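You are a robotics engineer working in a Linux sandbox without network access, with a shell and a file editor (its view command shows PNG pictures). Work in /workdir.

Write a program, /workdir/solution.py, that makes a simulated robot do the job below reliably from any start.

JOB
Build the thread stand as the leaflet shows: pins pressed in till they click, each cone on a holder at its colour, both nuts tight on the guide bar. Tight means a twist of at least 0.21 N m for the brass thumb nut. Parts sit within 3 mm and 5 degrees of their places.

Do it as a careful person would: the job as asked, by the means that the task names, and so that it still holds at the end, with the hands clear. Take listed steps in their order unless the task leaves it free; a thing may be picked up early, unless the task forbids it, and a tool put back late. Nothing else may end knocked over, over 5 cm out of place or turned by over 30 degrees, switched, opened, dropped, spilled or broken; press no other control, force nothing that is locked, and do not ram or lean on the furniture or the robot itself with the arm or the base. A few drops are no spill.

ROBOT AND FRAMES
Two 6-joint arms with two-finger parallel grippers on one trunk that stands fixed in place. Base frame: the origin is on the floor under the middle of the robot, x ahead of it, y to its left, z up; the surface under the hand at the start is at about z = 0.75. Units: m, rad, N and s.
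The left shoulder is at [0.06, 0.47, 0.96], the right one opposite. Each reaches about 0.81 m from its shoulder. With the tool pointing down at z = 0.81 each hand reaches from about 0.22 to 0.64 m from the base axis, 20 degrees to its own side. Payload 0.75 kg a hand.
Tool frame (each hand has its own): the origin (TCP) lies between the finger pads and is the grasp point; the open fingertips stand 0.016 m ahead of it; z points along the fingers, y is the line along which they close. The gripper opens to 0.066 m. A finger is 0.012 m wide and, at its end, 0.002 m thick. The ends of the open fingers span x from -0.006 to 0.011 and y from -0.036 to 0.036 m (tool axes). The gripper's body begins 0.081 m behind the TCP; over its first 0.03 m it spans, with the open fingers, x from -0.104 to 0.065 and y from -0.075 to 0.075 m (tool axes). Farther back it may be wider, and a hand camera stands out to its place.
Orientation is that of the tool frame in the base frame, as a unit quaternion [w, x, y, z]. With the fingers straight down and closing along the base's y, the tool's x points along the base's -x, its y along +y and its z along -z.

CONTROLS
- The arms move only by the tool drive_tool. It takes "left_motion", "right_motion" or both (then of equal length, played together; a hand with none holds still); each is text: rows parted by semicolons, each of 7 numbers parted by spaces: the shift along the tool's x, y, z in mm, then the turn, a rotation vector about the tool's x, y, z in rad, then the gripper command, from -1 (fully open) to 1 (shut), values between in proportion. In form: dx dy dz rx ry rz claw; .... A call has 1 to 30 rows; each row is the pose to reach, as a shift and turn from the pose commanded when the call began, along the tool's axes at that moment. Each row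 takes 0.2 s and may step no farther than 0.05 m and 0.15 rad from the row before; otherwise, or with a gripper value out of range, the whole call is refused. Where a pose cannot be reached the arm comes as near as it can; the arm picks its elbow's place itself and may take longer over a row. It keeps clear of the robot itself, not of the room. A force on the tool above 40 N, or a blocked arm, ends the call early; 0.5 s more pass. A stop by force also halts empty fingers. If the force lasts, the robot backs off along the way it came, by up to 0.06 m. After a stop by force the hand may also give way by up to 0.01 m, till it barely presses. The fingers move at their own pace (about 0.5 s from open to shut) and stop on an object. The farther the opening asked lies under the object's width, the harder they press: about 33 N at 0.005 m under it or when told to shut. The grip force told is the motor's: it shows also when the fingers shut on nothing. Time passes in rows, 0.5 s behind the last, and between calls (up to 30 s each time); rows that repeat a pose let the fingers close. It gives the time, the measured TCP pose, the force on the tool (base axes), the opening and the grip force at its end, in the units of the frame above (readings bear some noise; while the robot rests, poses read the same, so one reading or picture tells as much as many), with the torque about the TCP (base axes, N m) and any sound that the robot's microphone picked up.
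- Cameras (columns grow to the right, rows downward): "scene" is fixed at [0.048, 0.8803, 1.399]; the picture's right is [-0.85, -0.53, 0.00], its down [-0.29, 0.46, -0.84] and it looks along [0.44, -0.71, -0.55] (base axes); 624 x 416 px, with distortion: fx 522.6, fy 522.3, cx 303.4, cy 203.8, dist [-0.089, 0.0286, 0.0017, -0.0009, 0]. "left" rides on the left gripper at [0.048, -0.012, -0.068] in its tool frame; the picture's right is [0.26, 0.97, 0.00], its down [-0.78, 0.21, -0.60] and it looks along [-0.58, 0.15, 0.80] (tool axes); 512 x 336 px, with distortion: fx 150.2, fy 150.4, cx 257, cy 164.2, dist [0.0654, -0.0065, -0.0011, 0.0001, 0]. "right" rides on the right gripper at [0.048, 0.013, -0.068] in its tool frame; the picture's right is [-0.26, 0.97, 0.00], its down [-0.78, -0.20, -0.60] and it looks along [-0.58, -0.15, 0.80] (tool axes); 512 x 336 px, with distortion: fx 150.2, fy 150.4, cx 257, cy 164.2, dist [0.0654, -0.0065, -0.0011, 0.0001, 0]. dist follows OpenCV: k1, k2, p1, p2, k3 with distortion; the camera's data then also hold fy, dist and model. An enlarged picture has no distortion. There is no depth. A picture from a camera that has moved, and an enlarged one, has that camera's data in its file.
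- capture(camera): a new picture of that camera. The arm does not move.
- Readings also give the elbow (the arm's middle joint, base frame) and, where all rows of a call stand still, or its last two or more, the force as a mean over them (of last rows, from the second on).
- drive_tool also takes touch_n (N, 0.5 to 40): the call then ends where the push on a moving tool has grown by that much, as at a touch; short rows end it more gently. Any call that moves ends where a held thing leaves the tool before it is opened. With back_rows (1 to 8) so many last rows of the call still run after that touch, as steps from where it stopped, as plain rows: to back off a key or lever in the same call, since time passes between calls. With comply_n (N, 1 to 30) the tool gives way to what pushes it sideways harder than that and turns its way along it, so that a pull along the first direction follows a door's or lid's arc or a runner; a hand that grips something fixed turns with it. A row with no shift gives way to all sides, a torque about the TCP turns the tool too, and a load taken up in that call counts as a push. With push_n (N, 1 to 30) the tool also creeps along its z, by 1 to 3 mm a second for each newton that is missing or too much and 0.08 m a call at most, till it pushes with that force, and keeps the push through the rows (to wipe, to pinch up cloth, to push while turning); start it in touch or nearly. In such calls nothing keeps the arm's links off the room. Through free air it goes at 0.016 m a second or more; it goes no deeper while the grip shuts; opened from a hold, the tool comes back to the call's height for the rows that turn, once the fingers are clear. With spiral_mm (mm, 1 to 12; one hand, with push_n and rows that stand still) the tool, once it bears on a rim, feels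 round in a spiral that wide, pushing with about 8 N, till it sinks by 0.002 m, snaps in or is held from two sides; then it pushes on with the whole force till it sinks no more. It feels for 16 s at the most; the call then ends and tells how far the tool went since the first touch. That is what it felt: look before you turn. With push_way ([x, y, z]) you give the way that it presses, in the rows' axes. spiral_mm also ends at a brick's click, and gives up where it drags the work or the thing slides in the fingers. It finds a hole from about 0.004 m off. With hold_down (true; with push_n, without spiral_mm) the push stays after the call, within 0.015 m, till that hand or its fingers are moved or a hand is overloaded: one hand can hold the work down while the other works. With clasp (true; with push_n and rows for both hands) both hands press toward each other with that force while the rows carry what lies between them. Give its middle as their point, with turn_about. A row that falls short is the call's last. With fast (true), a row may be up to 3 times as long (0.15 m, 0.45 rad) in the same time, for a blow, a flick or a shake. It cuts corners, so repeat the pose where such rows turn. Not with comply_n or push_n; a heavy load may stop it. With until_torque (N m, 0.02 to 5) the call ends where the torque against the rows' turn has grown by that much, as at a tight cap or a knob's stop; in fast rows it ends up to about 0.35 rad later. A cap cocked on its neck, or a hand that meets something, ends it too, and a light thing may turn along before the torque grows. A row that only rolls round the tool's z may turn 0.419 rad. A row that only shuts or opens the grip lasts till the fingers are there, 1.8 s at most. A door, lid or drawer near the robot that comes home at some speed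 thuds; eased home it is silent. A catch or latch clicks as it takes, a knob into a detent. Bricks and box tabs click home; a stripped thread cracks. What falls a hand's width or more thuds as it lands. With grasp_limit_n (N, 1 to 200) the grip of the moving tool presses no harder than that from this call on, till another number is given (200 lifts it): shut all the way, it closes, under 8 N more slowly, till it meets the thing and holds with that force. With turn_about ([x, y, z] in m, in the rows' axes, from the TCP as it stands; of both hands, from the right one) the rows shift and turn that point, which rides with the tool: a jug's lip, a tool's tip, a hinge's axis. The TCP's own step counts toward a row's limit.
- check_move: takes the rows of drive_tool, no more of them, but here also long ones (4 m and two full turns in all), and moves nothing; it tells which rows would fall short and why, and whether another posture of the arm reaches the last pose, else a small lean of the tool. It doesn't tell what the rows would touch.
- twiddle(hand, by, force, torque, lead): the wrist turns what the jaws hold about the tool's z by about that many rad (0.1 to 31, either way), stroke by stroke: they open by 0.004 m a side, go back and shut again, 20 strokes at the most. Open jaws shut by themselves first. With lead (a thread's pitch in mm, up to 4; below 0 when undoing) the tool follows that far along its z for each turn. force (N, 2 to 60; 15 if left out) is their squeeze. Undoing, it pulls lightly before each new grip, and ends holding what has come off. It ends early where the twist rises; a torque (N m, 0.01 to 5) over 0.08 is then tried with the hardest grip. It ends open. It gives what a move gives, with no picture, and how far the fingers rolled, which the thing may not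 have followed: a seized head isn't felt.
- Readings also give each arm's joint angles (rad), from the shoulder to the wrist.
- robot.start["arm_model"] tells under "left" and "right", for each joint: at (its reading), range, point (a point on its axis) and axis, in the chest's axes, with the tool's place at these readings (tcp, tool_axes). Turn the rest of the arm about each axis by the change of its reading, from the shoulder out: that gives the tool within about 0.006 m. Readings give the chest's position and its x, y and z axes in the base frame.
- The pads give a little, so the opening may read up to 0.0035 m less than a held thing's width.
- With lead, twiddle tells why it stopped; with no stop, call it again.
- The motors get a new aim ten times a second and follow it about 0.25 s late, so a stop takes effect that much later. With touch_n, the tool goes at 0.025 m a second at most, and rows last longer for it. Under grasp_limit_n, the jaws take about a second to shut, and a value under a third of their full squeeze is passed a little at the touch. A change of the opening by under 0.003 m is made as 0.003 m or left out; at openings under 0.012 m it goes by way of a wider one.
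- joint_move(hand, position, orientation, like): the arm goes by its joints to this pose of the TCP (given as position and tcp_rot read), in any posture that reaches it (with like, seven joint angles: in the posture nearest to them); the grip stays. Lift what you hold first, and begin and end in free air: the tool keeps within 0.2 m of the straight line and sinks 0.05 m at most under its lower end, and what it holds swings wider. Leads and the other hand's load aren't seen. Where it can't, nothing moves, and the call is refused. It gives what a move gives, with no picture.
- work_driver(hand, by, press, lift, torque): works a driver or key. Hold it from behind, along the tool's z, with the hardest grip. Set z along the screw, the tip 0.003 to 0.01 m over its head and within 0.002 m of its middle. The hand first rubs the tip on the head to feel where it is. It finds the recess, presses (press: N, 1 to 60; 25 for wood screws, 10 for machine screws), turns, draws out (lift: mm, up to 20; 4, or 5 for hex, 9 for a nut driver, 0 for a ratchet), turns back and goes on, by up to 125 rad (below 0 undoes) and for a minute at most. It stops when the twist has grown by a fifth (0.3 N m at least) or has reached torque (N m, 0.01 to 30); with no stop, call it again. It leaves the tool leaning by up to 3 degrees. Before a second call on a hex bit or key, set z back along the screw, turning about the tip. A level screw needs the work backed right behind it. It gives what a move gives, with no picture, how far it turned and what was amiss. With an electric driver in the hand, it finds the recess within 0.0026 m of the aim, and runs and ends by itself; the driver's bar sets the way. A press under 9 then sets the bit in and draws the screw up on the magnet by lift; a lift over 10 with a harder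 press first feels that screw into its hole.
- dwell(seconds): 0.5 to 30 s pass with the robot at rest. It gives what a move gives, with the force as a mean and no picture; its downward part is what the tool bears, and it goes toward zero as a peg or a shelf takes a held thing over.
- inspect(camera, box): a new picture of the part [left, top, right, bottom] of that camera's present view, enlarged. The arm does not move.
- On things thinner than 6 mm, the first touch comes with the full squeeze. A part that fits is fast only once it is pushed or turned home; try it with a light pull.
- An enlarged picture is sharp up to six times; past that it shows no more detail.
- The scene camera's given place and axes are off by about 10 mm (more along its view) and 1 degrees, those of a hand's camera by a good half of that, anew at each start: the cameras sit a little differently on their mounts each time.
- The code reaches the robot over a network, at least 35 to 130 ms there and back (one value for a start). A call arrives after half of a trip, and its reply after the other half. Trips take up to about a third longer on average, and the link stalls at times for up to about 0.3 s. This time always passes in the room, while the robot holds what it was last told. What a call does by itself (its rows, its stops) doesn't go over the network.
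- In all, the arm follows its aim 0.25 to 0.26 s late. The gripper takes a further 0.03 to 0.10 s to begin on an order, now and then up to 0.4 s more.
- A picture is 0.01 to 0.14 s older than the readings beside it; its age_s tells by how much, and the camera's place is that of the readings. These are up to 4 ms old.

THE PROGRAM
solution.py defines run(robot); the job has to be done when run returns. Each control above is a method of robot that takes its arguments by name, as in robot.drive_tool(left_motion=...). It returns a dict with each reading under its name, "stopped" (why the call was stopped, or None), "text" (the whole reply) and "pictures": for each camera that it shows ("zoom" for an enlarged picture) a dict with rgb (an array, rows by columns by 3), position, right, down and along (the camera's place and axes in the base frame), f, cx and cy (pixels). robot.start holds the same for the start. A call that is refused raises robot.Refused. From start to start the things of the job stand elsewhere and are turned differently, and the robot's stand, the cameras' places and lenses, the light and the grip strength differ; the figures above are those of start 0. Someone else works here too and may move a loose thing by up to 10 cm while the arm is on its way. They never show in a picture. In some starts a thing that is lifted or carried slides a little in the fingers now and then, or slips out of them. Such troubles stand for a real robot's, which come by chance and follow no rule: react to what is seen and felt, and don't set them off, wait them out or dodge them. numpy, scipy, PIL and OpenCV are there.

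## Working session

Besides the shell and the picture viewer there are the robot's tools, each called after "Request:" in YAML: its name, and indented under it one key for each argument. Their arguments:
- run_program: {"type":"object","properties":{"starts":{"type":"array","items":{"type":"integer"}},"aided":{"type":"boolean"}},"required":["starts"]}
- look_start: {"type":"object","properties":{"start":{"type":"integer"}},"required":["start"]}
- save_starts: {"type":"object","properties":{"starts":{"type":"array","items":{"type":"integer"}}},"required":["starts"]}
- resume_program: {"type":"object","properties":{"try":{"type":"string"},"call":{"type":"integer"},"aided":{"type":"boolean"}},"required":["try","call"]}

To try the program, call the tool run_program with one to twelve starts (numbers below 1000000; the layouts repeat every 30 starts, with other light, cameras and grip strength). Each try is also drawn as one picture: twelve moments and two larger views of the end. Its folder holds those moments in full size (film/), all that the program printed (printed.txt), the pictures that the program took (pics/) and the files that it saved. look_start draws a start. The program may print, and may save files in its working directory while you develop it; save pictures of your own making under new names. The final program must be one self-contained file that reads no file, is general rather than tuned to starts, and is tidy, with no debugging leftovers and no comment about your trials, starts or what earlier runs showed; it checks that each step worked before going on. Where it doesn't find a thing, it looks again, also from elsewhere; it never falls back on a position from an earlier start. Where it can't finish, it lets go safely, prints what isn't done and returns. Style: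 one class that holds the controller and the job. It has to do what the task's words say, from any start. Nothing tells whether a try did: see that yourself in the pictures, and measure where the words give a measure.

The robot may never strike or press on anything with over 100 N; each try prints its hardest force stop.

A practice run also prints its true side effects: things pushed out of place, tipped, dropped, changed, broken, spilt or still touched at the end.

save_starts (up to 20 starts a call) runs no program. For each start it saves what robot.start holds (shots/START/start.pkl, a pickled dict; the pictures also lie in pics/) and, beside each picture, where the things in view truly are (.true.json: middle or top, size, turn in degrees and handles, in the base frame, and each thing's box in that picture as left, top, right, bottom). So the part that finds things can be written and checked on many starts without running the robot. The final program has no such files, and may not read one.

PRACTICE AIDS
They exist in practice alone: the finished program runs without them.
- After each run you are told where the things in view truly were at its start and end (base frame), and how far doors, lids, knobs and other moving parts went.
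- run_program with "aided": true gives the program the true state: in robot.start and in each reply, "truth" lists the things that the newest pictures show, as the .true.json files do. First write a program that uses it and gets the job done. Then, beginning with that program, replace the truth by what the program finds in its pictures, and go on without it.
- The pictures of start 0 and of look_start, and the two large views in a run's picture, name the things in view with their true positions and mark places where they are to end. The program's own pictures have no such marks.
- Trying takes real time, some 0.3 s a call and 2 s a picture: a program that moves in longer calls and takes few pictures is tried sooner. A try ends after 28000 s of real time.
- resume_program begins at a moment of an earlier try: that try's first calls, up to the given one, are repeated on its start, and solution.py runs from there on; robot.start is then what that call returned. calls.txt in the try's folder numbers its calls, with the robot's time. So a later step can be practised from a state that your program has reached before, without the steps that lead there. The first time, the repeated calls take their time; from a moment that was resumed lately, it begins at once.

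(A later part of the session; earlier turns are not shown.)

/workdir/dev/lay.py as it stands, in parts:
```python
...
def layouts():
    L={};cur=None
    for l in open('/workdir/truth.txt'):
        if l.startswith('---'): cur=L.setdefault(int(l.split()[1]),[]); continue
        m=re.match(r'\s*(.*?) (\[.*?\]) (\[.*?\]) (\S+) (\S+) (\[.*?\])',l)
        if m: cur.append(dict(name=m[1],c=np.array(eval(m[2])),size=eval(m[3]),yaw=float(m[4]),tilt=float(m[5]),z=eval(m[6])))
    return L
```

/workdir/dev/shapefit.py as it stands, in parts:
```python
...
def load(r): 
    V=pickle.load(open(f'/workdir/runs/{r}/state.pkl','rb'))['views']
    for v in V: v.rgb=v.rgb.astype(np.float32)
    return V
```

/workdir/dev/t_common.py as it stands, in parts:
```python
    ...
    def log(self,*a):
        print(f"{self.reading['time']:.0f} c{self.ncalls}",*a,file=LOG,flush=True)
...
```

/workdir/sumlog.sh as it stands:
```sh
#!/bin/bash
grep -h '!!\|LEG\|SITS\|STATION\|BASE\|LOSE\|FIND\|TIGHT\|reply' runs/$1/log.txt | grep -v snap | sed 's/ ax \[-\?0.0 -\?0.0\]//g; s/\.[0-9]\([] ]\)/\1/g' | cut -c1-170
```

View /workdir/v/a.png

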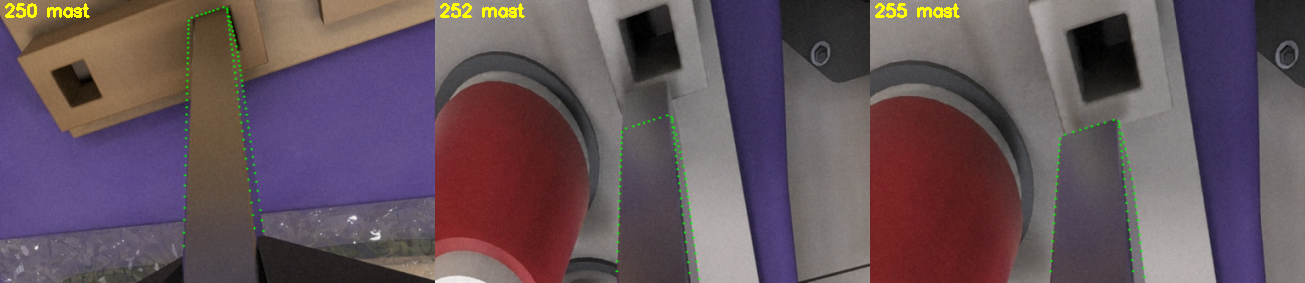

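```bash
cd /workdir && ./sumlog.sh 044_start33 | awk '($1>=100 && $1<=160)||($1>=400 && $1<=450) || ($1>=640 && $1<=692) || ($1>=712 && $1<=760) || $1>=940 && $1<1040' | cut -c1-250; grep -m2 "out of reach, app" runs/044_start33/log.txt | cut -c1-400; awk '$1>=670 && $1<=690' runs/044_start33/log.txt | grep -v reply | cut -c1-140
```

```text
114 c45    reply drive_tool ['stopped in row 11 (left hand): the held thing left the tool; the commanded pose is now the measured one']
114 c45 !! Setback a move was cut short: stopped in row 11 (left hand): the held thing left the tool; the commanded pose is now the measured one
153 c61 STATION [350 -70 750] yaw -84 ['[-99 10 0]', '[81 -0 0]']
432 c232 !! Setback a holder does not go on
660 c398  LEG cone [557 -29 778] ax [-41 39] yaw -44 cost 12 left grasp 72 [-44 32 0] to None [388 424 750] yaw -176
679 c410    reply drive_tool ['left hand out of reach, approached as far as the arm can: row 28 (row 28: joint 5 at its end (1 is at the shoulder); short by 0.006 m and 0
679 c410 !! Setback a move was cut short: out of reach
680 c411    reply drive_tool ['left hand out of reach, approached as far as the arm can: row 1 (row 1: joint 5 at its end (1 is at the shoulder); short by 0.01 m and 0 ra
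680 c411 !! Setback a move was cut short: out of reach
689 c417    reply drive_tool ['left hand out of reach, approached as far as the arm can: row 4 (row 4: joint 5 at its end (1 is at the shoulder); short by 0.025 m and 0.0
689 c417 !! Setback a move was cut short: out of reach
691 c419    reply drive_tool ['left hand out of reach, approached as far as the arm can: row 2 (row 2: joint 5 at its end (1 is at the shoulder); short by 0.009 m and 0 r
691 c419 !! Setback a move was cut short: out of reach
691 c419  LEG cone [390 424 753] ax [-0 -0] yaw -176 cost 4 left grasp 84 [-56 25 1] to 2 [340 -95 770] ax [0 -0] yaw 169
692 c420    reply drive_tool ['left hand out of reach, approached as far as the arm can: row 1 (row 1: joint 5 at its end (1 is at the shoulder); short by 0.006 m and 0 r
692 c420 !! Setback a move was cut short: out of reach
713 c440    reply drive_tool ['left hand out of reach, approached as far as the arm can: row 1 (row 1: joint 5 at its end (1 is at the shoulder); short by 0.011 m and 0.0
713 c440 !! Setback a move was cut short: out of reach
713 c440  LEG cone [390 424 753] ax [-0 -0] yaw -176 cost 4 left grasp 84 [-56 25 1] to 2 [340 -95 770] ax [0 -0] yaw 169
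746 c466   SITS cone True [-1 0 -0] ax [0 0] yaw -0
746 c466  LEG cone [341 262 757] yaw 0 cost 3 left grasp 84 [-60 15 -0] to 1 [337 -24 769] ax [0 0] yaw 4
953 c628   LOSE nut yellow None [385 -430 758] yaw -89
953 c628 !! Setback a nut is not where it was
969 c635   FIND nut yellow []
984 c640   FIND nut yellow ['[396 -452 754] yaw 0']
984 c640  LEG nut [384 -370 758] yaw -89 cost 8 right grasp 21 [151 40 0] to 0 [389 80 960] ax [-0 -0] yaw -161
994 c645   LOSE nut yellow None [382 -369 757] yaw -89
994 c645 !! Setback a nut is not where it was
1014 c653   FIND nut yellow ['[348 -420 756] yaw 0']
1014 c653  LEG nut [348 -420 756] yaw 0 cost 8 right grasp 21 [-120 40 0] to 0 [389 80 960] ax [-0 -0] yaw -161
679 c410    reply drive_tool ['left hand out of reach, approached as far as the arm can: row 28 (row 28: joint 5 at its end (1 is at the shoulder); short by 0.006 m and 0.035 rad)']
680 c411    reply drive_tool ['left hand out of reach, approached as far as the arm can: row 1 (row 1: joint 5 at its end (1 is at the shoulder); short by 0.01 m and 0.0 rad)']
670 c407     grip [508.2 21.6 770.0] F [2 -2 0] gap 0.04
672 c408     move err [-2.8 2.1 -4.8] [0.7 0.8 -0.1] F [5 -6 -5] gap 0.04
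672 c409       #198 cone [556.1 -27.4 803.1] ax [-39.4 41.2] yaw -38 sh 0.89 n 116 st 2.8 mv [-0.0 -2.3 2.1]
679 c410 !! Setback a move was cut short: out of reach
680 c411 !! Setback a move was cut short: out of reach
683 c412     travel left [0.387 0.423 0.852] [9 -65 6] err [0.5 1.2 6.0] [0.0 -1.2 -0.1] F [-6 0 2] gap 0.04
683 c413       #199 cone [389.2 425.0 787.3] ax [-0.8 0.1] yaw -176 sh 0.92 n 122 st 0.9 mv [-0.7 -0.2 1.3]
685 c414     move err [1.4 0.3 5.4] [0.1 -0.9 0.0] F [-6 -1 7] gap 0.04
686 c415     move err [0.2 0.0 -0.0] [0.1 0.0 -0.1] F [-6 0 4] gap 0.04
687 c416     grip [389.2 423.0 824.1] F [-4 1 1] gap 0.0641
689 c417 !! Setback a move was cut short: out of reach
690 c418     grip [423.6 425.0 857.5] F [-8 1 2] gap 0.0641
```

```bash
cd /workdir && cat dev/lay.py | head -30; python3 - <<'E'
import sys; sys.path.insert(0,'dev')
import glob,json,numpy as np,os
for d in sorted(glob.glob('shots/*'),key=lambda p:int(os.path.basename(p))):
    things={}
    for f in glob.glob(d+'/pics/*.true.json'):
        j=json.load(open(f))
        L=j if isinstance(j,list) else j.get('things',j)
        for t in L:
            things[(t['name'],tuple(np.round(t.get('middle',t.get('top')),3)))]=t
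    b=[t for (n,_),t in things.items() if n=='mast board']
    if not b: print(d,'no board'); continue
    b=b[0]; a=np.radians(b['turn']); R=np.array([[np.cos(a),np.sin(a)],[-np.sin(a),np.cos(a)]])
    out=[]
    for (n,p),t in sorted(things.items()):
        if 'nut' in n or 'bar' in n: out.append(f"{n.split()[-1]} {np.round(R@(np.array(p[:2])-b['middle'][:2])*1000).astype(int)} z{p[2]*1000:.0f} t{t['turn']-b['turn']:.0f}")
    print(os.path.basename(d),'; '.join(out), 'pins',sum('pin' in n for n,_ in things))
E
```

```text
import re,numpy as np
def layouts():
    L={};cur=None
    for l in open('/workdir/truth.txt'):
        if l.startswith('---'): cur=L.setdefault(int(l.split()[1]),[]); continue
        m=re.match(r'\s*(.*?) (\[.*?\]) (\[.*?\]) (\S+) (\S+) (\[.*?\])',l)
        if m: cur.append(dict(name=m[1],c=np.array(eval(m[2])),size=eval(m[3]),yaw=float(m[4]),tilt=float(m[5]),z=eval(m[6])))
    return LTraceback (most recent call last):
  File "<stdin>", line 9, in <module>
    return _wrapfunc(a, 'round', decimals=decimals, out=out)
    return _wrapit(obj, method, *args, **kwds)
    result = getattr(arr, method)(*args, **kwds)
TypeError: unsupported operand type(s) for *: 'NoneType' and 'float'
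```

```bash
cd /workdir && python3 - <<'E'
import sys; sys.path.insert(0,'dev')
from lay import *
for k,L in sorted(layouts().items()):
    b=[t for t in L if t['name']=='mast board']
    if not b: print(k,'no board',[t['name'] for t in L if 'nut' in t['name']]); continue
    b=b[0]; a=np.radians(b['yaw']); R=np.array([[np.cos(a),np.sin(a)],[-np.sin(a),np.cos(a)]])
    print(k,'; '.join(f"{t['name'].split()[-1]} {np.round(R@(t['c'][:2]-b['c'][:2])*1000).astype(int)} z{t['c'][2]*1000:.0f} t{t['yaw']-b['yaw']:.0f} {t['tilt']:.0f}" for t in L if 'nut' in t['name'] or 'bar' in t['name']),'pins',sum('pin' in t['name'] for t in L))
E
grep -h "nut" runs/044_start33/log.txt | grep -v 'LEG\|ADV' | head -12 | cut -c1-130
```

```text
0 no board []
1 no board []
2 no board []
3 no board []
4 no board []
5 no board []
6 no board []
7 no board []
8 no board []
9 no board []
10 no board []
11 no board []
12 no board []
13 no board []
14 no board []
15 no board []
16 no board []
17 no board []
18 no board []
19 no board []
20 no board []
21 no board []
22 no board []
23 no board []
24 no board []
25 no board []
26 no board []
27 no board []
28 no board []
29 no board []
78 c35  part nut yellow [384.2 -370.1 758.0] ax [0.0 0.0] yaw -89
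78 c35  part nut yellow [385.3 -430.1 758.0] ax [0.0 0.0] yaw -89
953 c628       #277 nut [402.4 -441.9 758.4] ax [-0.2 0.0] yaw -89 sh 0.43 n 83 st 4.2 mv [17.2 -11.8 0.4]
953 c628   LOSE nut yellow None [385.3 -430.1 758.0] ax [0.0 0.0] yaw -89
953 c628 !! Setback a nut is not where it was
969 c635   FIND nut yellow []
984 c640   FIND nut yellow ['[396.5 -452.3 754.9] ax [0.0 0.0] yaw 0']
992 c643       #278 nut [382.3 -369.3 757.7] ax [-0.0 0.0] yaw -89 sh 0.90 n 170 st 0.5 mv [-1.9 0.8 -0.3]
994 c645       #279 nut [384.0 -369.5 754.9] ax [0.3 -0.3] yaw -89 sh 0.33 n 61 st 1.9 mv [1.7 -0.2 -2.9]
994 c645   LOSE nut yellow None [382.3 -369.3 757.7] ax [-0.0 0.0] yaw -89
994 c645 !! Setback a nut is not where it was
1014 c653   FIND nut yellow ['[348.9 -420.4 756.2] ax [0.0 0.0] yaw 0']
```

```bash
cd /workdir && ./sumlog.sh 044_start58 | head -24 | cut -c1-200; awk '$1>=196 && $1<=227' runs/044_start58/log.txt | cut -c1-130
```

```text
79 c35   FIND cone red ['[429 343 753] yaw 0']
79 c35   FIND cone yellow ['[240 265 760] yaw 0']
79 c35   FIND cone green ['[482 267 760] yaw 0']
79 c35   FIND cone blue ['[364 343 775] ax [20 53] yaw -111']
79 c35   FIND holder grey ['[323 176 758] yaw 0', '[244 177 756] yaw 0', '[404 177 759] yaw 0', '[484 178 758] yaw 0']
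79 c35 STATION [270 -70 750] yaw -90 ['[-60 10 0]', '[120 10 0]']
150 c61 STATION [261 -71 750] yaw -90 None
150 c61 BASE [261 -71 750] yaw -90
150 c62  LEG pin [356 -290 760] yaw -91 cost 3 right grasp 64 [89 10 0] to 0 [248 36 756] yaw -105
194 c92  LEG pin [355 -335 760] yaw -91 cost 3 right grasp 64 [89 10 0] to 1 [248 -35 755] ax [0 0] yaw -106
226 c117   LOSE pin grey 1 [248 -34 761] ax [-0 0] yaw -106
226 c117 !! Setback a pin is not where it was
241 c124   FIND pin grey ['[186 -49 763] ax [-0 57] yaw -90']
241 c125  LEG pin [354 -380 760] yaw -91 cost 3 right grasp 64 [-76 20 -0] to 1 [248 -34 755] ax [-0 0] yaw 74
304 c163  LEG pin [353 -425 760] yaw -91 cost 4 right grasp 60 [-106 38 0] to 2 [248 -105 755] ax [-0 0] yaw 180
360 c193  LEG pin [186 -49 763] ax [-0 57] yaw -90 None
360 c193 !! Setback a pin is out of reach
363 c195  LEG pin [186 -49 763] ax [-0 57] yaw -90 None
363 c195 !! Setback a pin is out of reach
367 c197  LEG pin [186 -49 763] ax [-0 57] yaw -90 None
367 c197 !! Setback a pin is out of reach
369 c199  LEG pin [186 -49 763] ax [-0 57] yaw -90 None
369 c199 !! Setback a pin is out of reach
371 c201  LEG pin [186 -49 763] ax [-0 57] yaw -90 None
198 c93     travel right [0.355 -0.343 0.896] [89 10 0] err [0.3 0.7 -1.0] [-0.1 0.1 0.2] F [5 2 -1] gap 0.0319
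198 c95       #30 pin [356.1 -340.4 762.4] ax [-0.1 0.1] yaw -91 sh 0.92 n 111 st 1.5 mv [0.6 -4.5 2.4]
200 c96     move err [0.2 0.5 -0.0] [-0.2 -0.0 -0.1] F [0 1 2] gap 0.0319
200 c97       #31 pin [356.1 -340.3 762.7] ax [-0.0 0.0] yaw -91 sh 0.94 n 123 st 0.2 mv [0.1 0.1 0.4]
202 c98     move err [-0.3 -1.6 0.4] [-0.1 -0.1 -0.2] F [-0 -0 4] gap 0.0319
202 c99     move err [0.1 0.3 0.9] [-0.1 0.2 -0.1] F [-4 -1 -0] gap 0.0319
204 c100     grip [356.4 -339.6 827.6] F [-2 -1 2] gap 0.0104
206 c101     move err [-0.1 0.9 1.3] [0.2 -0.2 0.6] F [1 1 -4] gap 0.0104
206 c102       #32 pin [356.3 -339.3 803.1] ax [-0.1 -0.1] yaw -90 sh 0.96 n 57 st 0.7 mv [-0.2 -0.4 -0.9]
211 c103     travel right [0.249 -0.034 0.845] [74 10 -0] err [1.0 -0.6 -1.9] [-0.1 -0.2 -0.1] F [1 1 2] gap 0.0104
211 c104       #33 base n 69 sh 1.00 mv [0.4 0.1 -0.4 -0.1 -0.0 0.6]
211 c105       #34 pin [249.8 -35.6 776.7] ax [-0.2 -0.1] yaw -106 sh 0.97 n 59 st 0.7 mv [0.1 0.3 -1.0]
211 c105       #35 base n 19 sh 0.90 mv [-0.2 0.3 0.0 -0.0 -0.0 -0.2]
212 c106     move err [1.7 1.5 -1.1] [0.0 -0.0 -0.2] F [-2 -5 1] gap 0.0104
212 c107       #36 pin [250.9 -33.0 771.7] ax [-0.3 -0.2] yaw -106 sh 0.93 n 57 st 0.5 mv [0.5 0.3 0.2]
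212 c107       #37 base n 17 sh 1.00 mv [0.1 0.1 0.0 0.0 0.0 -0.1]
215 c108    peck 0.7 err [-1.1 -0.3 -0.7] [0.1 0.2 0.0] F [-2 -6 8] gap 0.0104
215 c109       #38 pin [247.2 -35.6 764.6] ax [0.3 0.7] yaw -106 sh 0.84 n 52 st 0.5 mv [-0.3 -0.6 -0.3]
215 c109       #39 base n 5 sh 0.56 mv [0.3 -0.1 0.0 -0.0 -0.0 -0.0]
218 c110    peck 1.2 err [1.2 -0.4 -1.2] [0.2 -0.1 0.2] F [-1 0 8] gap 0.0104
218 c111       #40 pin [250.3 -36.5 764.1] ax [0.3 1.4] yaw -106 sh 0.85 n 55 st 0.9 mv [-0.6 -2.1 -0.3]
218 c111       #41 base n 8 sh 0.80 mv [-0.1 -0.2 0.0 -0.0 -0.0 -0.1]
220 c112   PUSH False err [3.2 3.7 7.8] [0.1 -0.2 0.2] F [1 4 16] gap 0.0104
221 c113     move err [0.0 0.0 -0.2] [0.1 0.2 0.0] F [-1 -1 5] gap 0.0104
223 c114     grip [252.6 -30.5 830.3] F [-0 -0 2] gap 0.0325
224 c115     move err [1.0 0.1 2.3] [0.2 -0.2 -0.1] F [0 1 -4] gap 0.0325
224 c115 ADVANCE pin 1
226 c116     travel right [0.249 -0.035 0.880] [75 -0 0] err [0.3 -0.4 0.6] [0.2 0.0 -0.0] F [-3 -7 1] gap 0.0
226 c117       #42 pin [247.8 -35.0 761.7] ax [0.0 0.9] yaw -106 sh 0.42 n 42 st 1.5 mv [-0.9 -0.0 0.2]
226 c117   LOSE pin grey 1 [248.7 -34.9 761.6] ax [-0.0 0.1] yaw -106
226 c117 !! Setback a pin is not where it was
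```

```bash
cd /workdir && for r in runs/038* runs/044*; do python3 - $r <<'E'
import sys,re
L=open(sys.argv[1]+'/log.txt').read().split('\n'); out=[]; pk=[]
for l in L:
    if 'ADVANCE' in l: pk=[]
    m=re.search(r'peck (\S+) .*F \[\S+ \S+ (\S+)\]',l)
    if m: pk.append(m[1])
    m=re.search(r'PUSH (\w+) err \[\S+ \S+ (\S+)\].*F \[\S+ \S+ (\S+)\]',l)
    if m: out.append(f"({' '.join(pk)}) {m[1][0]} {m[2]} F{m[3]}")
print(sys.argv[1][5:],' | '.join(out))
E
done
```

```text
038_start32 (1.0 3.9) F 3.7 F14 | (2.9) F 4.3 F10 | (2.6) F 4.4 F12 | (2.3) F 3.6 F17
038_start36 (2.3) F 5.2 F12 | (2.7) F 3.6 F13 | (0.8 2.1) F 3.7 F13 | (2.2) F 3.0 F15
038_start45 (1.1 3.3) F 0.7 F13 | (4.7) F 3.2 F13 | (2.1) F 3.2 F13 | (-0.3 2.6) F 4.4 F14
038_start48 (0.5 0.9 3.2) F 4.3 F12 | (2.8) F 4.0 F12 | (2.4) F 4.2 F16 | (-0.3 1.0 -0.4 1.6) F 3.2 F17
044_start115 (1.8) F 5.1 F12 | (0.7 0.6 2.9) F 3.6 F13 | (2.3) F 3.7 F9 | (2.1) F 3.4 F12
044_start30 (-0.1 0.2 -0.0 2.2) F 3.6 F17 | (0.8 2.8) F 3.6 F12 | (0.9 0.7 2.3) F 4.0 F12 | (2.2) F 2.4 F12
044_start33 (2.2) F 4.5 F11 | (2.4) F 4.4 F12 | (3.2) F 3.2 F14 | (2.1) F 2.7 F17
044_start37 (1.0 2.9) F 4.2 F12 | (1.2 1.8) F 4.6 F14 | (0.5 2.4) F 3.5 F12 | (2.6) F 4.0 F18
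044_start58 (1.1 2.9) F 2.7 F12 | (0.7 1.2) F 7.8 F16 | (1.9 4.1 0.5 -0.1 3.1) F 4.0 F15 | (0.4 1.5) F 1.7 F14
044_start71 (2.4) F 3.8 F12 | (2.5) F 3.8 F16 | (2.6) F 3.9 F10 | (-0.1 2.5) F 4.1 F11
```

```bash
cd /workdir && grep -h "LEG pin" runs/044*/log.txt | grep -c left; ./sumlog.sh 044_start115 | awk '$1>=440 && $1<=560' | grep -v 'stops so far: [0-9]*, the hardest at [0-9]* N.\]' | cut -c1-200; awk '$1>=505 && $1<=557' runs/044_start115/log.txt | grep -v "reply" | cut -c1-130
```

```text
3
442 c271   SITS holder True [0 -0 0] ax [0 -0] yaw -0
442 c272  LEG holder [448 220 757] yaw 0 cost 3 left grasp 34 [-90 -5 0] to 3 [307 22 766] ax [-0 -0] yaw 81
468 c293   SITS holder True [0 0 0] ax [0 -0] yaw -0
468 c293  LEG cone [450 310 759] yaw 0 cost 7 left grasp 84 [90 45 0] to 0 [475 -114 770] ax [-0 -0] yaw -144
504 c320   SITS cone True [0 -0 -0] yaw 0
504 c321  LEG cone [288 310 759] yaw 0 cost 4 left grasp 84 [60 35 -0] to 1 [419 -68 770] ax [-0 -0] yaw -115
520 c331    reply drive_tool ['heard: thud', 'stopped in row 8 (left hand): the held thing left the tool; the commanded pose is now the measured one']
520 c331 !! Setback a move was cut short: stopped in row 8 (left hand): the held thing left the tool; the commanded pose is now the measured one
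520 c331   LOSE cone yellow None [289 312 758] ax [-0 0] yaw -0
534 c338   FIND cone yellow ['[313 370 778] ax [-30 48] yaw -58']
534 c340  LEG cone [313 370 778] ax [-30 48] yaw -58 cost 16 left grasp 72 [-51 29 -17] to None [260 124 750] yaw 170
544 c347    reply drive_tool ['stops so far: 1, the hardest at 46 N', 'stopped in row 1 (left hand): the force on the tool passed its limit at 46 N (the readings are from
544 c347 !! Setback a move was cut short: stopped in row 1 (left hand): the force on the tool passed its limit at 46 N (the readings are from after the stop); the command
548 c351  LEG cone [315 371 777] ax [-30 48] yaw -57 cost 17 left grasp 72 [-51 30 -17] to None [260 124 750] yaw 170
556 c357    reply drive_tool ['stops so far: 2, the hardest at 46 N', 'stopped in row 6 (left hand): the force on the tool passed its limit at 44 N (the readings are from
556 c357 !! Setback a move was cut short: stopped in row 6 (left hand): the force on the tool passed its limit at 44 N (the readings are from after the stop); the command
559 c361  LEG cone [315 371 777] ax [-30 48] yaw -57 cost 17 left grasp 72 [-51 30 -17] to None [260 124 750] yaw 170
510 c322     travel left [0.277 0.289 0.903] [60 35 -0] err [-1.7 1.1 3.3] [0.2 0.1 0.3] F [1 0 2] gap 0.064
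510 c324       #142 cone [289.4 312.7 758.3] ax [-0.0 0.1] yaw -0 sh 0.96 n 194 st 0.7 mv [0.5 2.6 -1.6]
510 c324       #143 cone [289.4 312.7 758.2] ax [-0.0 0.1] yaw 2 sh 0.95 n 192 st 0.8 mv [0.5 2.6 -1.6]
513 c325     move err [1.7 -0.8 0.7] [0.1 -0.0 -0.1] F [1 -0 2] gap 0.064
513 c326     move err [1.0 0.0 1.1] [0.1 -0.1 -0.1] F [3 -4 -2] gap 0.064
514 c327     move err [-0.5 -0.3 0.3] [-0.0 -0.0 0.1] F [0 0 2] gap 0.064
516 c328     grip [288.2 312.7 841.8] F [0 -0 3] gap 0.0406
517 c329     move err [-2.0 1.0 0.3] [0.3 0.1 -0.1] F [0 -0 -5] gap 0.0406
517 c330       #144 cone [286.0 314.3 789.0] ax [-0.2 0.3] yaw 1 sh 0.88 n 146 st 1.5 mv [0.0 -0.3 1.2]
520 c331 !! Setback a move was cut short: stopped in row 8 (left hand): the held thing left the tool; the commanded pose is now th
520 c331   LOSE cone yellow None [289.4 312.7 758.3] ax [-0.0 0.1] yaw -0
521 c332     grip [311.2 288.6 944.8] F [0 -1 1] gap 0.02
523 c333     move err [-1.1 -1.2 5.2] [-0.6 -0.4 0.1] F [1 -0 -4] gap 0.02
525 c334     grip [309.5 287.2 1031.3] F [1 -0 -3] gap 0.0656
528 c335     travel left [0.289 0.293 0.980] [21 6 0] err [-1.0 -0.5 2.3] [-0.2 0.3 0.3] F [4 -4 0] gap 0.0656
534 c337     travel left [0.324 0.308 0.980] [-93 6 0] err [2.6 -0.0 2.6] [-0.4 -0.1 -0.0] F [-3 1 -1] gap 0.0656
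534 c338   FIND cone yellow ['[313.5 370.0 778.1] ax [-30.3 48.3] yaw -58']
534 c338 ADVANCE cone 1
534 c340  LEG cone [313.5 370.0 778.1] ax [-30.3 48.3] yaw -58 cost 16.8 left grasp 72 [-51 29 -17] to None [260.0 124.0 750.0] ax
540 c341     travel left [0.269 0.480 0.896] [-51 29 -17] err [-0.9 0.0 1.9] [-0.4 0.3 0.2] F [0 -0 2] gap 0.0656
540 c343       #145 cone [315.2 371.5 778.0] ax [-30.2 48.3] yaw -58 sh 0.93 n 182 st 1.8 mv [1.7 1.4 -0.1]
540 c343       #146 cone [315.3 371.4 778.1] ax [-30.2 48.3] yaw -42 sh 0.93 n 186 st 0.7 mv [1.8 1.3 -0.1]
542 c344     move err [1.2 0.6 0.1] [0.1 -0.1 0.1] F [1 1 3] gap 0.0656
542 c345       #147 cone [315.0 371.2 777.7] ax [-30.2 48.3] yaw -57 sh 0.91 n 186 st 0.3 mv [-0.3 -0.3 -0.4]
542 c345       #148 cone [315.0 371.2 777.7] ax [-30.2 48.3] yaw -52 sh 0.91 n 184 st 0.3 mv [-0.3 -0.3 -0.4]
544 c346     move err [1.0 5.3 6.4] [-0.4 -1.3 0.0] F [-11 9 36] gap 0.0632
544 c347 !! Setback a move was cut short: stopped in row 1 (left hand): the force on the tool passed its limit at 46 N (the readin
546 c348     grip [277.1 436.3 776.9] F [-2 1 4] gap 0.065
548 c349     move err [-1.7 -0.3 0.6] [-0.0 -0.4 -0.3] F [-0 -0 -5] gap 0.0656
548 c349 ADVANCE cone 1
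548 c351  LEG cone [315.0 371.2 777.7] ax [-30.2 48.3] yaw -57 cost 17.6 left grasp 72 [-51 30 -17] to None [260.0 124.0 750.0] ax
552 c352     travel left [0.270 0.483 0.896] [-51 30 -17] err [0.9 3.7 -0.3] [-0.3 -0.1 -0.1] F [0 -0 -4] gap 0.0656
552 c354       #149 cone [315.0 371.2 778.0] ax [-30.2 48.3] yaw -57 sh 0.94 n 186 st 0.2 mv [-0.0 -0.0 0.3]
552 c354       #150 cone [315.0 371.1 778.0] ax [-30.1 48.3] yaw -54 sh 0.94 n 186 st 0.1 mv [-0.0 -0.0 0.3]
553 c355     move err [-0.5 -0.2 2.4] [0.2 -0.1 0.2] F [1 1 2] gap 0.0656
553 c356       #151 cone [315.1 371.2 777.9] ax [-30.2 48.3] yaw -57 sh 0.90 n 182 st 0.2 mv [0.1 0.1 -0.1]
553 c356       #152 cone [315.1 371.2 777.9] ax [-30.2 48.3] yaw -73 sh 0.88 n 179 st 0.3 mv [0.1 0.1 -0.1]
556 c357 !! Setback a move was cut short: stopped in row 6 (left hand): the force on the tool passed its limit at 44 N (the readin
557 c358     grip [278.0 435.1 777.7] F [3 1 -5] gap 0.0656
```

```bash
cd /workdir && ./sumlog.sh 044_start37 | awk '$1>=300 && $1<=400' | cut -c1-200;  awk '$1>=320 && $1<=329' runs/044_start37/log.txt | cut -c1-130; grep -h "FIND cone blue" runs/044_start37/log.txt | head -2; echo; ./sumlog.sh 044_start71 | awk '$1<=270' | grep -v FIND| cut -c1-270;  awk '$1>=96 && $1<=116' runs/044_start71/log.txt | cut -c1-130 | grep -v reply
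```

```text
324 c178  LEG holder [235 170 762] yaw 0 cost 5 right grasp 34 [90 25 0] to 3 [353 -170 765] ax [0 -0] yaw 56
328 c180   LOSE cone blue None [317 341 774] ax [10 56] yaw -101
328 c180 !! Setback a cone has been moved
347 c188   FIND cone blue ['[319 341 775] ax [11 55] yaw -102']
347 c189  LEG holder [235 170 762] yaw 0 cost 5 right grasp 34 [90 25 0] to 3 [353 -170 765] ax [0 -0] yaw 56
358 c192   LOSE cone blue None [319 341 775] ax [11 55] yaw -102
358 c192 !! Setback a cone has been moved
377 c200   FIND cone blue ['[319 341 775] ax [11 55] yaw -102']
377 c201  LEG holder [235 170 762] yaw 0 cost 5 right grasp 34 [90 25 0] to 3 [353 -170 765] ax [0 -0] yaw 56
387 c204   LOSE cone blue None [319 341 775] ax [11 55] yaw -102
387 c204 !! Setback a cone has been moved
322 c176    reply drive_tool ['heard: snap']
324 c177     move err [1.0 -0.1 1.3] [0.2 -0.3 -0.1] F [1 0 -5] gap 0.0
324 c177 ADVANCE holder 3
324 c178  LEG holder [235.7 170.8 762.0] ax [0.0 0.0] yaw 0 cost 5.6 right grasp 34 [90 25 0] to 3 [353.2 -170.0 765.7] ax [0.3 -0
328 c179     travel right [0.236 0.143 0.896] [90 25 0] err [-1.3 -0.0 0.9] [0.2 -0.3 0.4] F [-3 -9 -1] gap 0.0556
328 c180   LOSE cone blue None [317.8 341.8 774.4] ax [10.5 56.2] yaw -101
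328 c180 !! Setback a cone has been moved
329 c181     grip [234.6 143.3 896.9] F [-3 -9 0] gap 0.0657
78 c35   FIND cone blue ['[317.8 341.8 774.4] ax [10.5 56.2] yaw -101']
347 c188   FIND cone blue ['[319.4 341.9 775.7] ax [11.4 55.9] yaw -102']

78 c35 STATION [350 130 750] yaw 78 ['[-4 10 0]', '[86 30 0]']
110 c45    reply drive_tool ['stopped in row 13 (right hand): the held thing left the tool; the commanded pose is now the measured one']
110 c45 !! Setback a move was cut short: stopped in row 13 (right hand): the held thing left the tool; the commanded pose is now the measured one
144 c59 STATION [300 120 750] yaw 91 ['[-134 -0 0]', '[136 20 0]']
162 c66    reply drive_tool ["right hand out of reach, approached as far as the arm can: row 8 (row 8: the arm would meet the robot's body; short by 0.007 m and 0.017 rad
162 c66 !! Setback a move was cut short: out of reach
197 c80 STATION [300 120 750] yaw 91 ['[-134 -0 0]', '[136 20 0]']
215 c87    reply drive_tool ["right hand out of reach, approached as far as the arm can: row 8 (row 8: the arm would meet the robot's body; short by 0.008 m and 0.017 rad
215 c87 !! Setback a move was cut short: out of reach
250 c101 BASE [345 133 750] yaw 46
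250 c101  LEG pin [403 -93 760] yaw -98 cost 3 left grasp 64 [-68 30 -0] to 3 [429 202 756] yaw -14
96 c39     move err [-1.1 1.8 -1.8] [0.2 0.0 -0.0] F [-8 6 1] gap 0.054
97 c40     grip [545.3 126.2 795.1] F [-11 7 3] gap 0.0279
103 c41     travel right [0.274 0.109 0.896] [86 30 -0] err [-2.5 -0.1 1.5] [-0.2 0.2 0.1] F [-4 -8 -0] gap 0.054
103 c42       #12 base n 140 sh 0.89 mv [-1.5 1.9 0.7 -0.3 -0.1 -0.1]
105 c43     move err [-0.2 0.7 1.5] [0.1 0.0 -0.1] F [-4 -9 2] gap 0.054
107 c44     grip [276.5 147.6 799.3] F [-2 -6 3] gap 0.0279
110 c45 !! Setback a move was cut short: stopped in row 13 (right hand): the held thing left the tool; the commanded pose is now t
112 c46     grip [396.8 255.8 795.9] F [1 -1 0] gap 0.0491
114 c47     move err [0.9 0.1 -4.5] [0.6 0.6 -0.1] F [-0 -0 -4] gap 0.0491
115 c48     grip [249.7 33.8 796.3] F [-2 -4 0] gap 0.0199
```

```bash
cd /workdir && grep -h " stud " runs/04[034]*/log.txt | cut -c1-120; for s in 33 37; do awk '/LEG bar/{f=1} /SITS bar/{print; f=0} f' runs/044_start$s/log.txt | grep -v 'grip' | tail -9 | cut -c1-125; done; sed -n 110,214p src/a2_shapes.py
```

```text
951 c654       #266 stud [314.6 65.7 972.0] ax [0.0 0.0] yaw -88 sh 0.81 n 51 st 0.9 mv [-1.7 0.2 0.0]
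1352 c730       #285 stud [327.4 -205.9 972.0] ax [0.7 0.4] yaw -91 sh 0.75 n 42 st 2.1 mv [-4.2 -0.2 0.1]
1114 c790       #284 stud [326.7 -203.3 972.5] ax [-0.2 0.2] yaw -88 sh 0.75 n 31 st 0.5 mv [-0.4 0.9 0.0]
1046 c669       #286 stud [391.2 79.2 972.1] ax [-0.0 -0.1] yaw -86 sh 0.63 n 47 st 1.3 mv [2.2 -1.1 0.0]
1209 c759       #304 stud [408.2 -189.4 972.7] ax [0.1 -0.0] yaw -86 sh 0.74 n 42 st 0.6 mv [-0.3 1.1 0.1]
1040 c658       #248 stud [365.5 79.3 972.7] ax [0.0 -0.0] yaw -79 sh 0.71 n 51 st 0.7 mv [0.7 -0.4 0.2]
1233 c762       #267 stud [417.7 -186.1 972.6] ax [0.0 -0.2] yaw -79 sh 0.85 n 56 st 0.3 mv [-0.2 -0.4 -0.0]
927 c614       #272 bar [399.4 -52.7 972.1] ax [-0.6 -0.7] yaw -86 sh 0.85 n 78 st 2.1 mv [0.8 0.3 2.6]
930 c616       #273 bar [398.3 -54.2 967.6] ax [-0.1 -2.7] yaw -86 sh 0.89 n 77 st 1.6 mv [-0.3 0.1 0.3]
933 c618       #274 bar [398.5 -55.1 964.4] ax [0.0 -0.7] yaw -86 sh 0.85 n 78 st 0.2 mv [-0.1 -0.1 0.2]
934 c619     move err [0.7 0.9 4.0] [0.4 -0.3 -0.0] F [5 4 13] gap 0.023
935 c620     move err [-0.2 -0.1 -0.0] [0.0 -0.0 0.1] F [-4 -5 7] gap 0.023
938 c622     move err [0.0 0.3 -2.0] [0.0 0.0 -0.1] F [-2 -2 -4] gap 0.036
938 c623       #275 base n 41 sh 0.73 mv [-0.2 0.5 -0.1 0.1 -0.0 0.1]
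938 c624       #276 bar [399.2 -55.5 952.3] ax [-0.0 -0.5] yaw -86 sh 0.87 n 122 st 1.0 mv [0.5 -1.2 0.4]
938 c624   SITS bar True [1.2 0.4 0.4] ax [0.4 -0.0] yaw -0
998 c631       #238 bar [392.4 -51.1 967.6] ax [-0.4 -2.9] yaw 101 sh 0.86 n 57 st 1.2 mv [-0.3 0.1 -0.4]
1000 c633       #239 bar [393.4 -51.1 969.0] ax [-0.7 -2.3] yaw 101 sh 0.83 n 55 st 1.2 mv [0.5 -0.0 0.5]
1003 c635       #240 bar [391.7 -52.9 966.5] ax [-0.4 -1.3] yaw 101 sh 0.82 n 54 st 0.7 mv [-0.3 0.0 0.1]
1005 c636     move err [1.5 -0.1 3.2] [0.3 -0.5 -0.1] F [6 7 13] gap 0.023
1006 c637     move err [0.2 -0.1 0.0] [-0.1 -0.1 0.0] F [1 0 8] gap 0.023
1008 c639     move err [-0.6 0.5 -0.5] [0.1 -0.1 -0.1] F [1 3 -3] gap 0.036
1008 c640       #241 base n 80 sh 0.87 mv [0.4 -0.5 0.4 0.1 0.0 -0.1]
1008 c641       #242 bar [392.4 -53.3 952.3] ax [-0.1 -0.5] yaw 101 sh 0.86 n 123 st 1.0 mv [0.9 -0.7 -0.1]
1008 c641   SITS bar True [-0.8 -0.7 -0.1] ax [-0.4 0.2] yaw -0
    if len(balls):
        keep &= ~in_the_way(eye, points, balls)
    return keep


def usable_edges(view, shape, place, balls):
    """The edges of a shape that a view can show, with their weights."""
    edge, length = visible_edges(shape, place, view.pose[:3, 3])
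    keep = unhidden(view, edge[:, :3], balls)
    edge, length = edge[keep], length[keep]
    ends = [project(view, edge[:, :3] + t * edge[:, 3:] * length[:, None]) for t in (0, 1)]
    return edge, np.minimum(np.linalg.norm(ends[1] - ends[0], axis=1) / 5, 1)


def fit_base(view, guess, frame, spread, reaches, balls=()):
    """The pose of the base near guess that fits a view, and the edge points that were found."""
    light, spread, x = view.rgb.min(2), np.array(spread, float), np.zeros(6)

    def placed(x):
        return frame @ from_twist(x * spread) @ inverse(frame) @ guess

    for reach in reaches:
        edge = BASE_EDGES[unhidden(view, apply(placed(x), BASE_EDGES[:, :3]), balls)]
        if len(edge) < 4:
            return SimpleNamespace(pose=guess, count=0, tried=0, share=0.0)
        pixels, normals = edge_pixels(view, moved_edge(placed(x), edge))
        found, strength = find_steps(light, pixels, normals, reach)
        miss, step = ((found - pixels) * normals).sum(1), np.zeros(6)
        slope = np.stack([((project(view, apply(placed(x + d), edge[:, :3])) - pixels) * normals).sum(1) / 0.01
                          for d in 0.01 * np.eye(6)], 1)
        for width in reach * np.geomspace(1, 0.25, 7):
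            trust = (strength > 6) / (1 + ((miss - slope @ step) / width) ** 2) ** 2
            step = np.linalg.solve(slope.T @ (slope * trust[:, None]) + np.eye(6), slope.T @ (trust * miss) - x)
        x = x + step
    good = (strength > 6) & (np.abs(miss - slope @ step) < 0.5 * reach)
    return SimpleNamespace(pose=placed(x), count=good.sum(), tried=len(good), share=good.mean(),
                           points=edge[good, :3], pixels=found[good], normals=normals[good])


def fit_shape(views, shape, guess, frame, spread, balls=(), seed=0):
    """The pose of a shape near guess that best explains the edges in the views.

    spread tells how far it may lie off, along and about the axes of frame. The result holds the
    pose, the share of the shape's edges that were found there, and how many these are.
    """
    random, spread = np.random.default_rng(seed), np.array(spread, float)

    def placed(x):
        return frame @ from_twist(x * spread) @ inverse(frame) @ guess

    def linearised(x):
        rows = []
        for view in views:
            edge, weight = usable_edges(view, shape, placed(x), balls)
            pixels, normals = edge_pixels(view, edge)
            local = apply(inverse(placed(x)), edge[:, :3])
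            slopes = [(project(view, apply(placed(x + d), local)) - pixels) / 0.01 for d in 0.01 * np.eye(6)]
            if len(edge):
                rows.append((view, pixels, normals, np.stack(slopes, -1), weight))
        return rows

    x, cloud = np.zeros(6), random.normal(size=(2400, 6)) * 1.2
    for shrink in 0.6 ** np.arange(7):
        rows, cost, total = linearised(x), np.zeros(len(cloud)), 1e-9
        for view, pixels, normals, slopes, weight in rows:
            maps = edge_distances(view)
            way = np.round(np.arctan2(normals[:, 1], normals[:, 0]) * 8 / np.pi).astype(int) % 8
            alike = np.maximum(normals @ normals.T, -normals @ normals.T) > 0.85
            weight = weight / (alike @ weight + 1) ** 0.6
            pick = np.argsort(random.random(len(weight)) / (weight + 1e-9))[:130]
            weight, way = weight * weight.sum() / (weight[pick].sum() + 1e-9), way[pick]
            moved = (pixels[pick, :, None] + slopes[pick] @ (cloud - x).T + 0.5).astype(int)
            distance = maps[way[:, None], np.clip(moved[:, 1], 0, maps.shape[1] - 1),
                            np.clip(moved[:, 0], 0, maps.shape[2] - 1)]
            limit = np.clip(0.5 * shrink * np.sqrt((slopes ** 2).sum(2).mean()), 2.5, 14)
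            cost += weight[pick] @ np.minimum(distance / limit, 1)
            total += weight[pick].sum()
        best = cloud[np.argsort(cost / total + 0.004 * (cloud ** 2).sum(1))[:40]]
        x = best[0]
        cloud = np.vstack([best, best[random.integers(0, 40, 900)] + 0.3 * shrink * random.normal(size=(900, 6))
                           + 0.3 * (best[random.integers(0, 40, 900)] - best[random.integers(0, 40, 900)])])

    share, count, doubt = 0.0, 0.0, np.eye(6)
    for reach in (3, 2, 2):
        rows = linearised(x)
        if not rows:
            break
        miss, slope, weight, strong = [], [], [], []
        for view, pixels, normals, slopes, weights in rows:
            found, strength = find_steps(view.rgb, pixels, normals, reach)
            miss.append(((found - pixels) * normals).sum(1))
            slope.append((slopes * normals[:, :, None]).sum(1))
            weight.append(weights)
            strong.append(strength > 2.5 * view.noise)
        miss, slope, weight, strong = (np.concatenate(rows) for rows in (miss, slope, weight, strong))
        step = np.zeros(6)
        for _ in range(5):
            trust = weight * strong / (1 + ((miss - slope @ step) / (0.35 * reach)) ** 2) ** 2
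            doubt = np.linalg.inv(slope.T @ (slope * trust[:, None]) + np.eye(6))
            step = doubt @ (slope.T @ (trust * miss) - x)
        x = x + step
        count = (weight * strong * (np.abs(miss - slope @ step) < 1.2)).sum()
        share = count / (weight.sum() + 1e-9)
    return SimpleNamespace(pose=placed(x), share=share, count=count, strain=np.linalg.norm(x * (spread > 0)),
                           doubt=np.sqrt(np.diag(doubt)) * spread)
```

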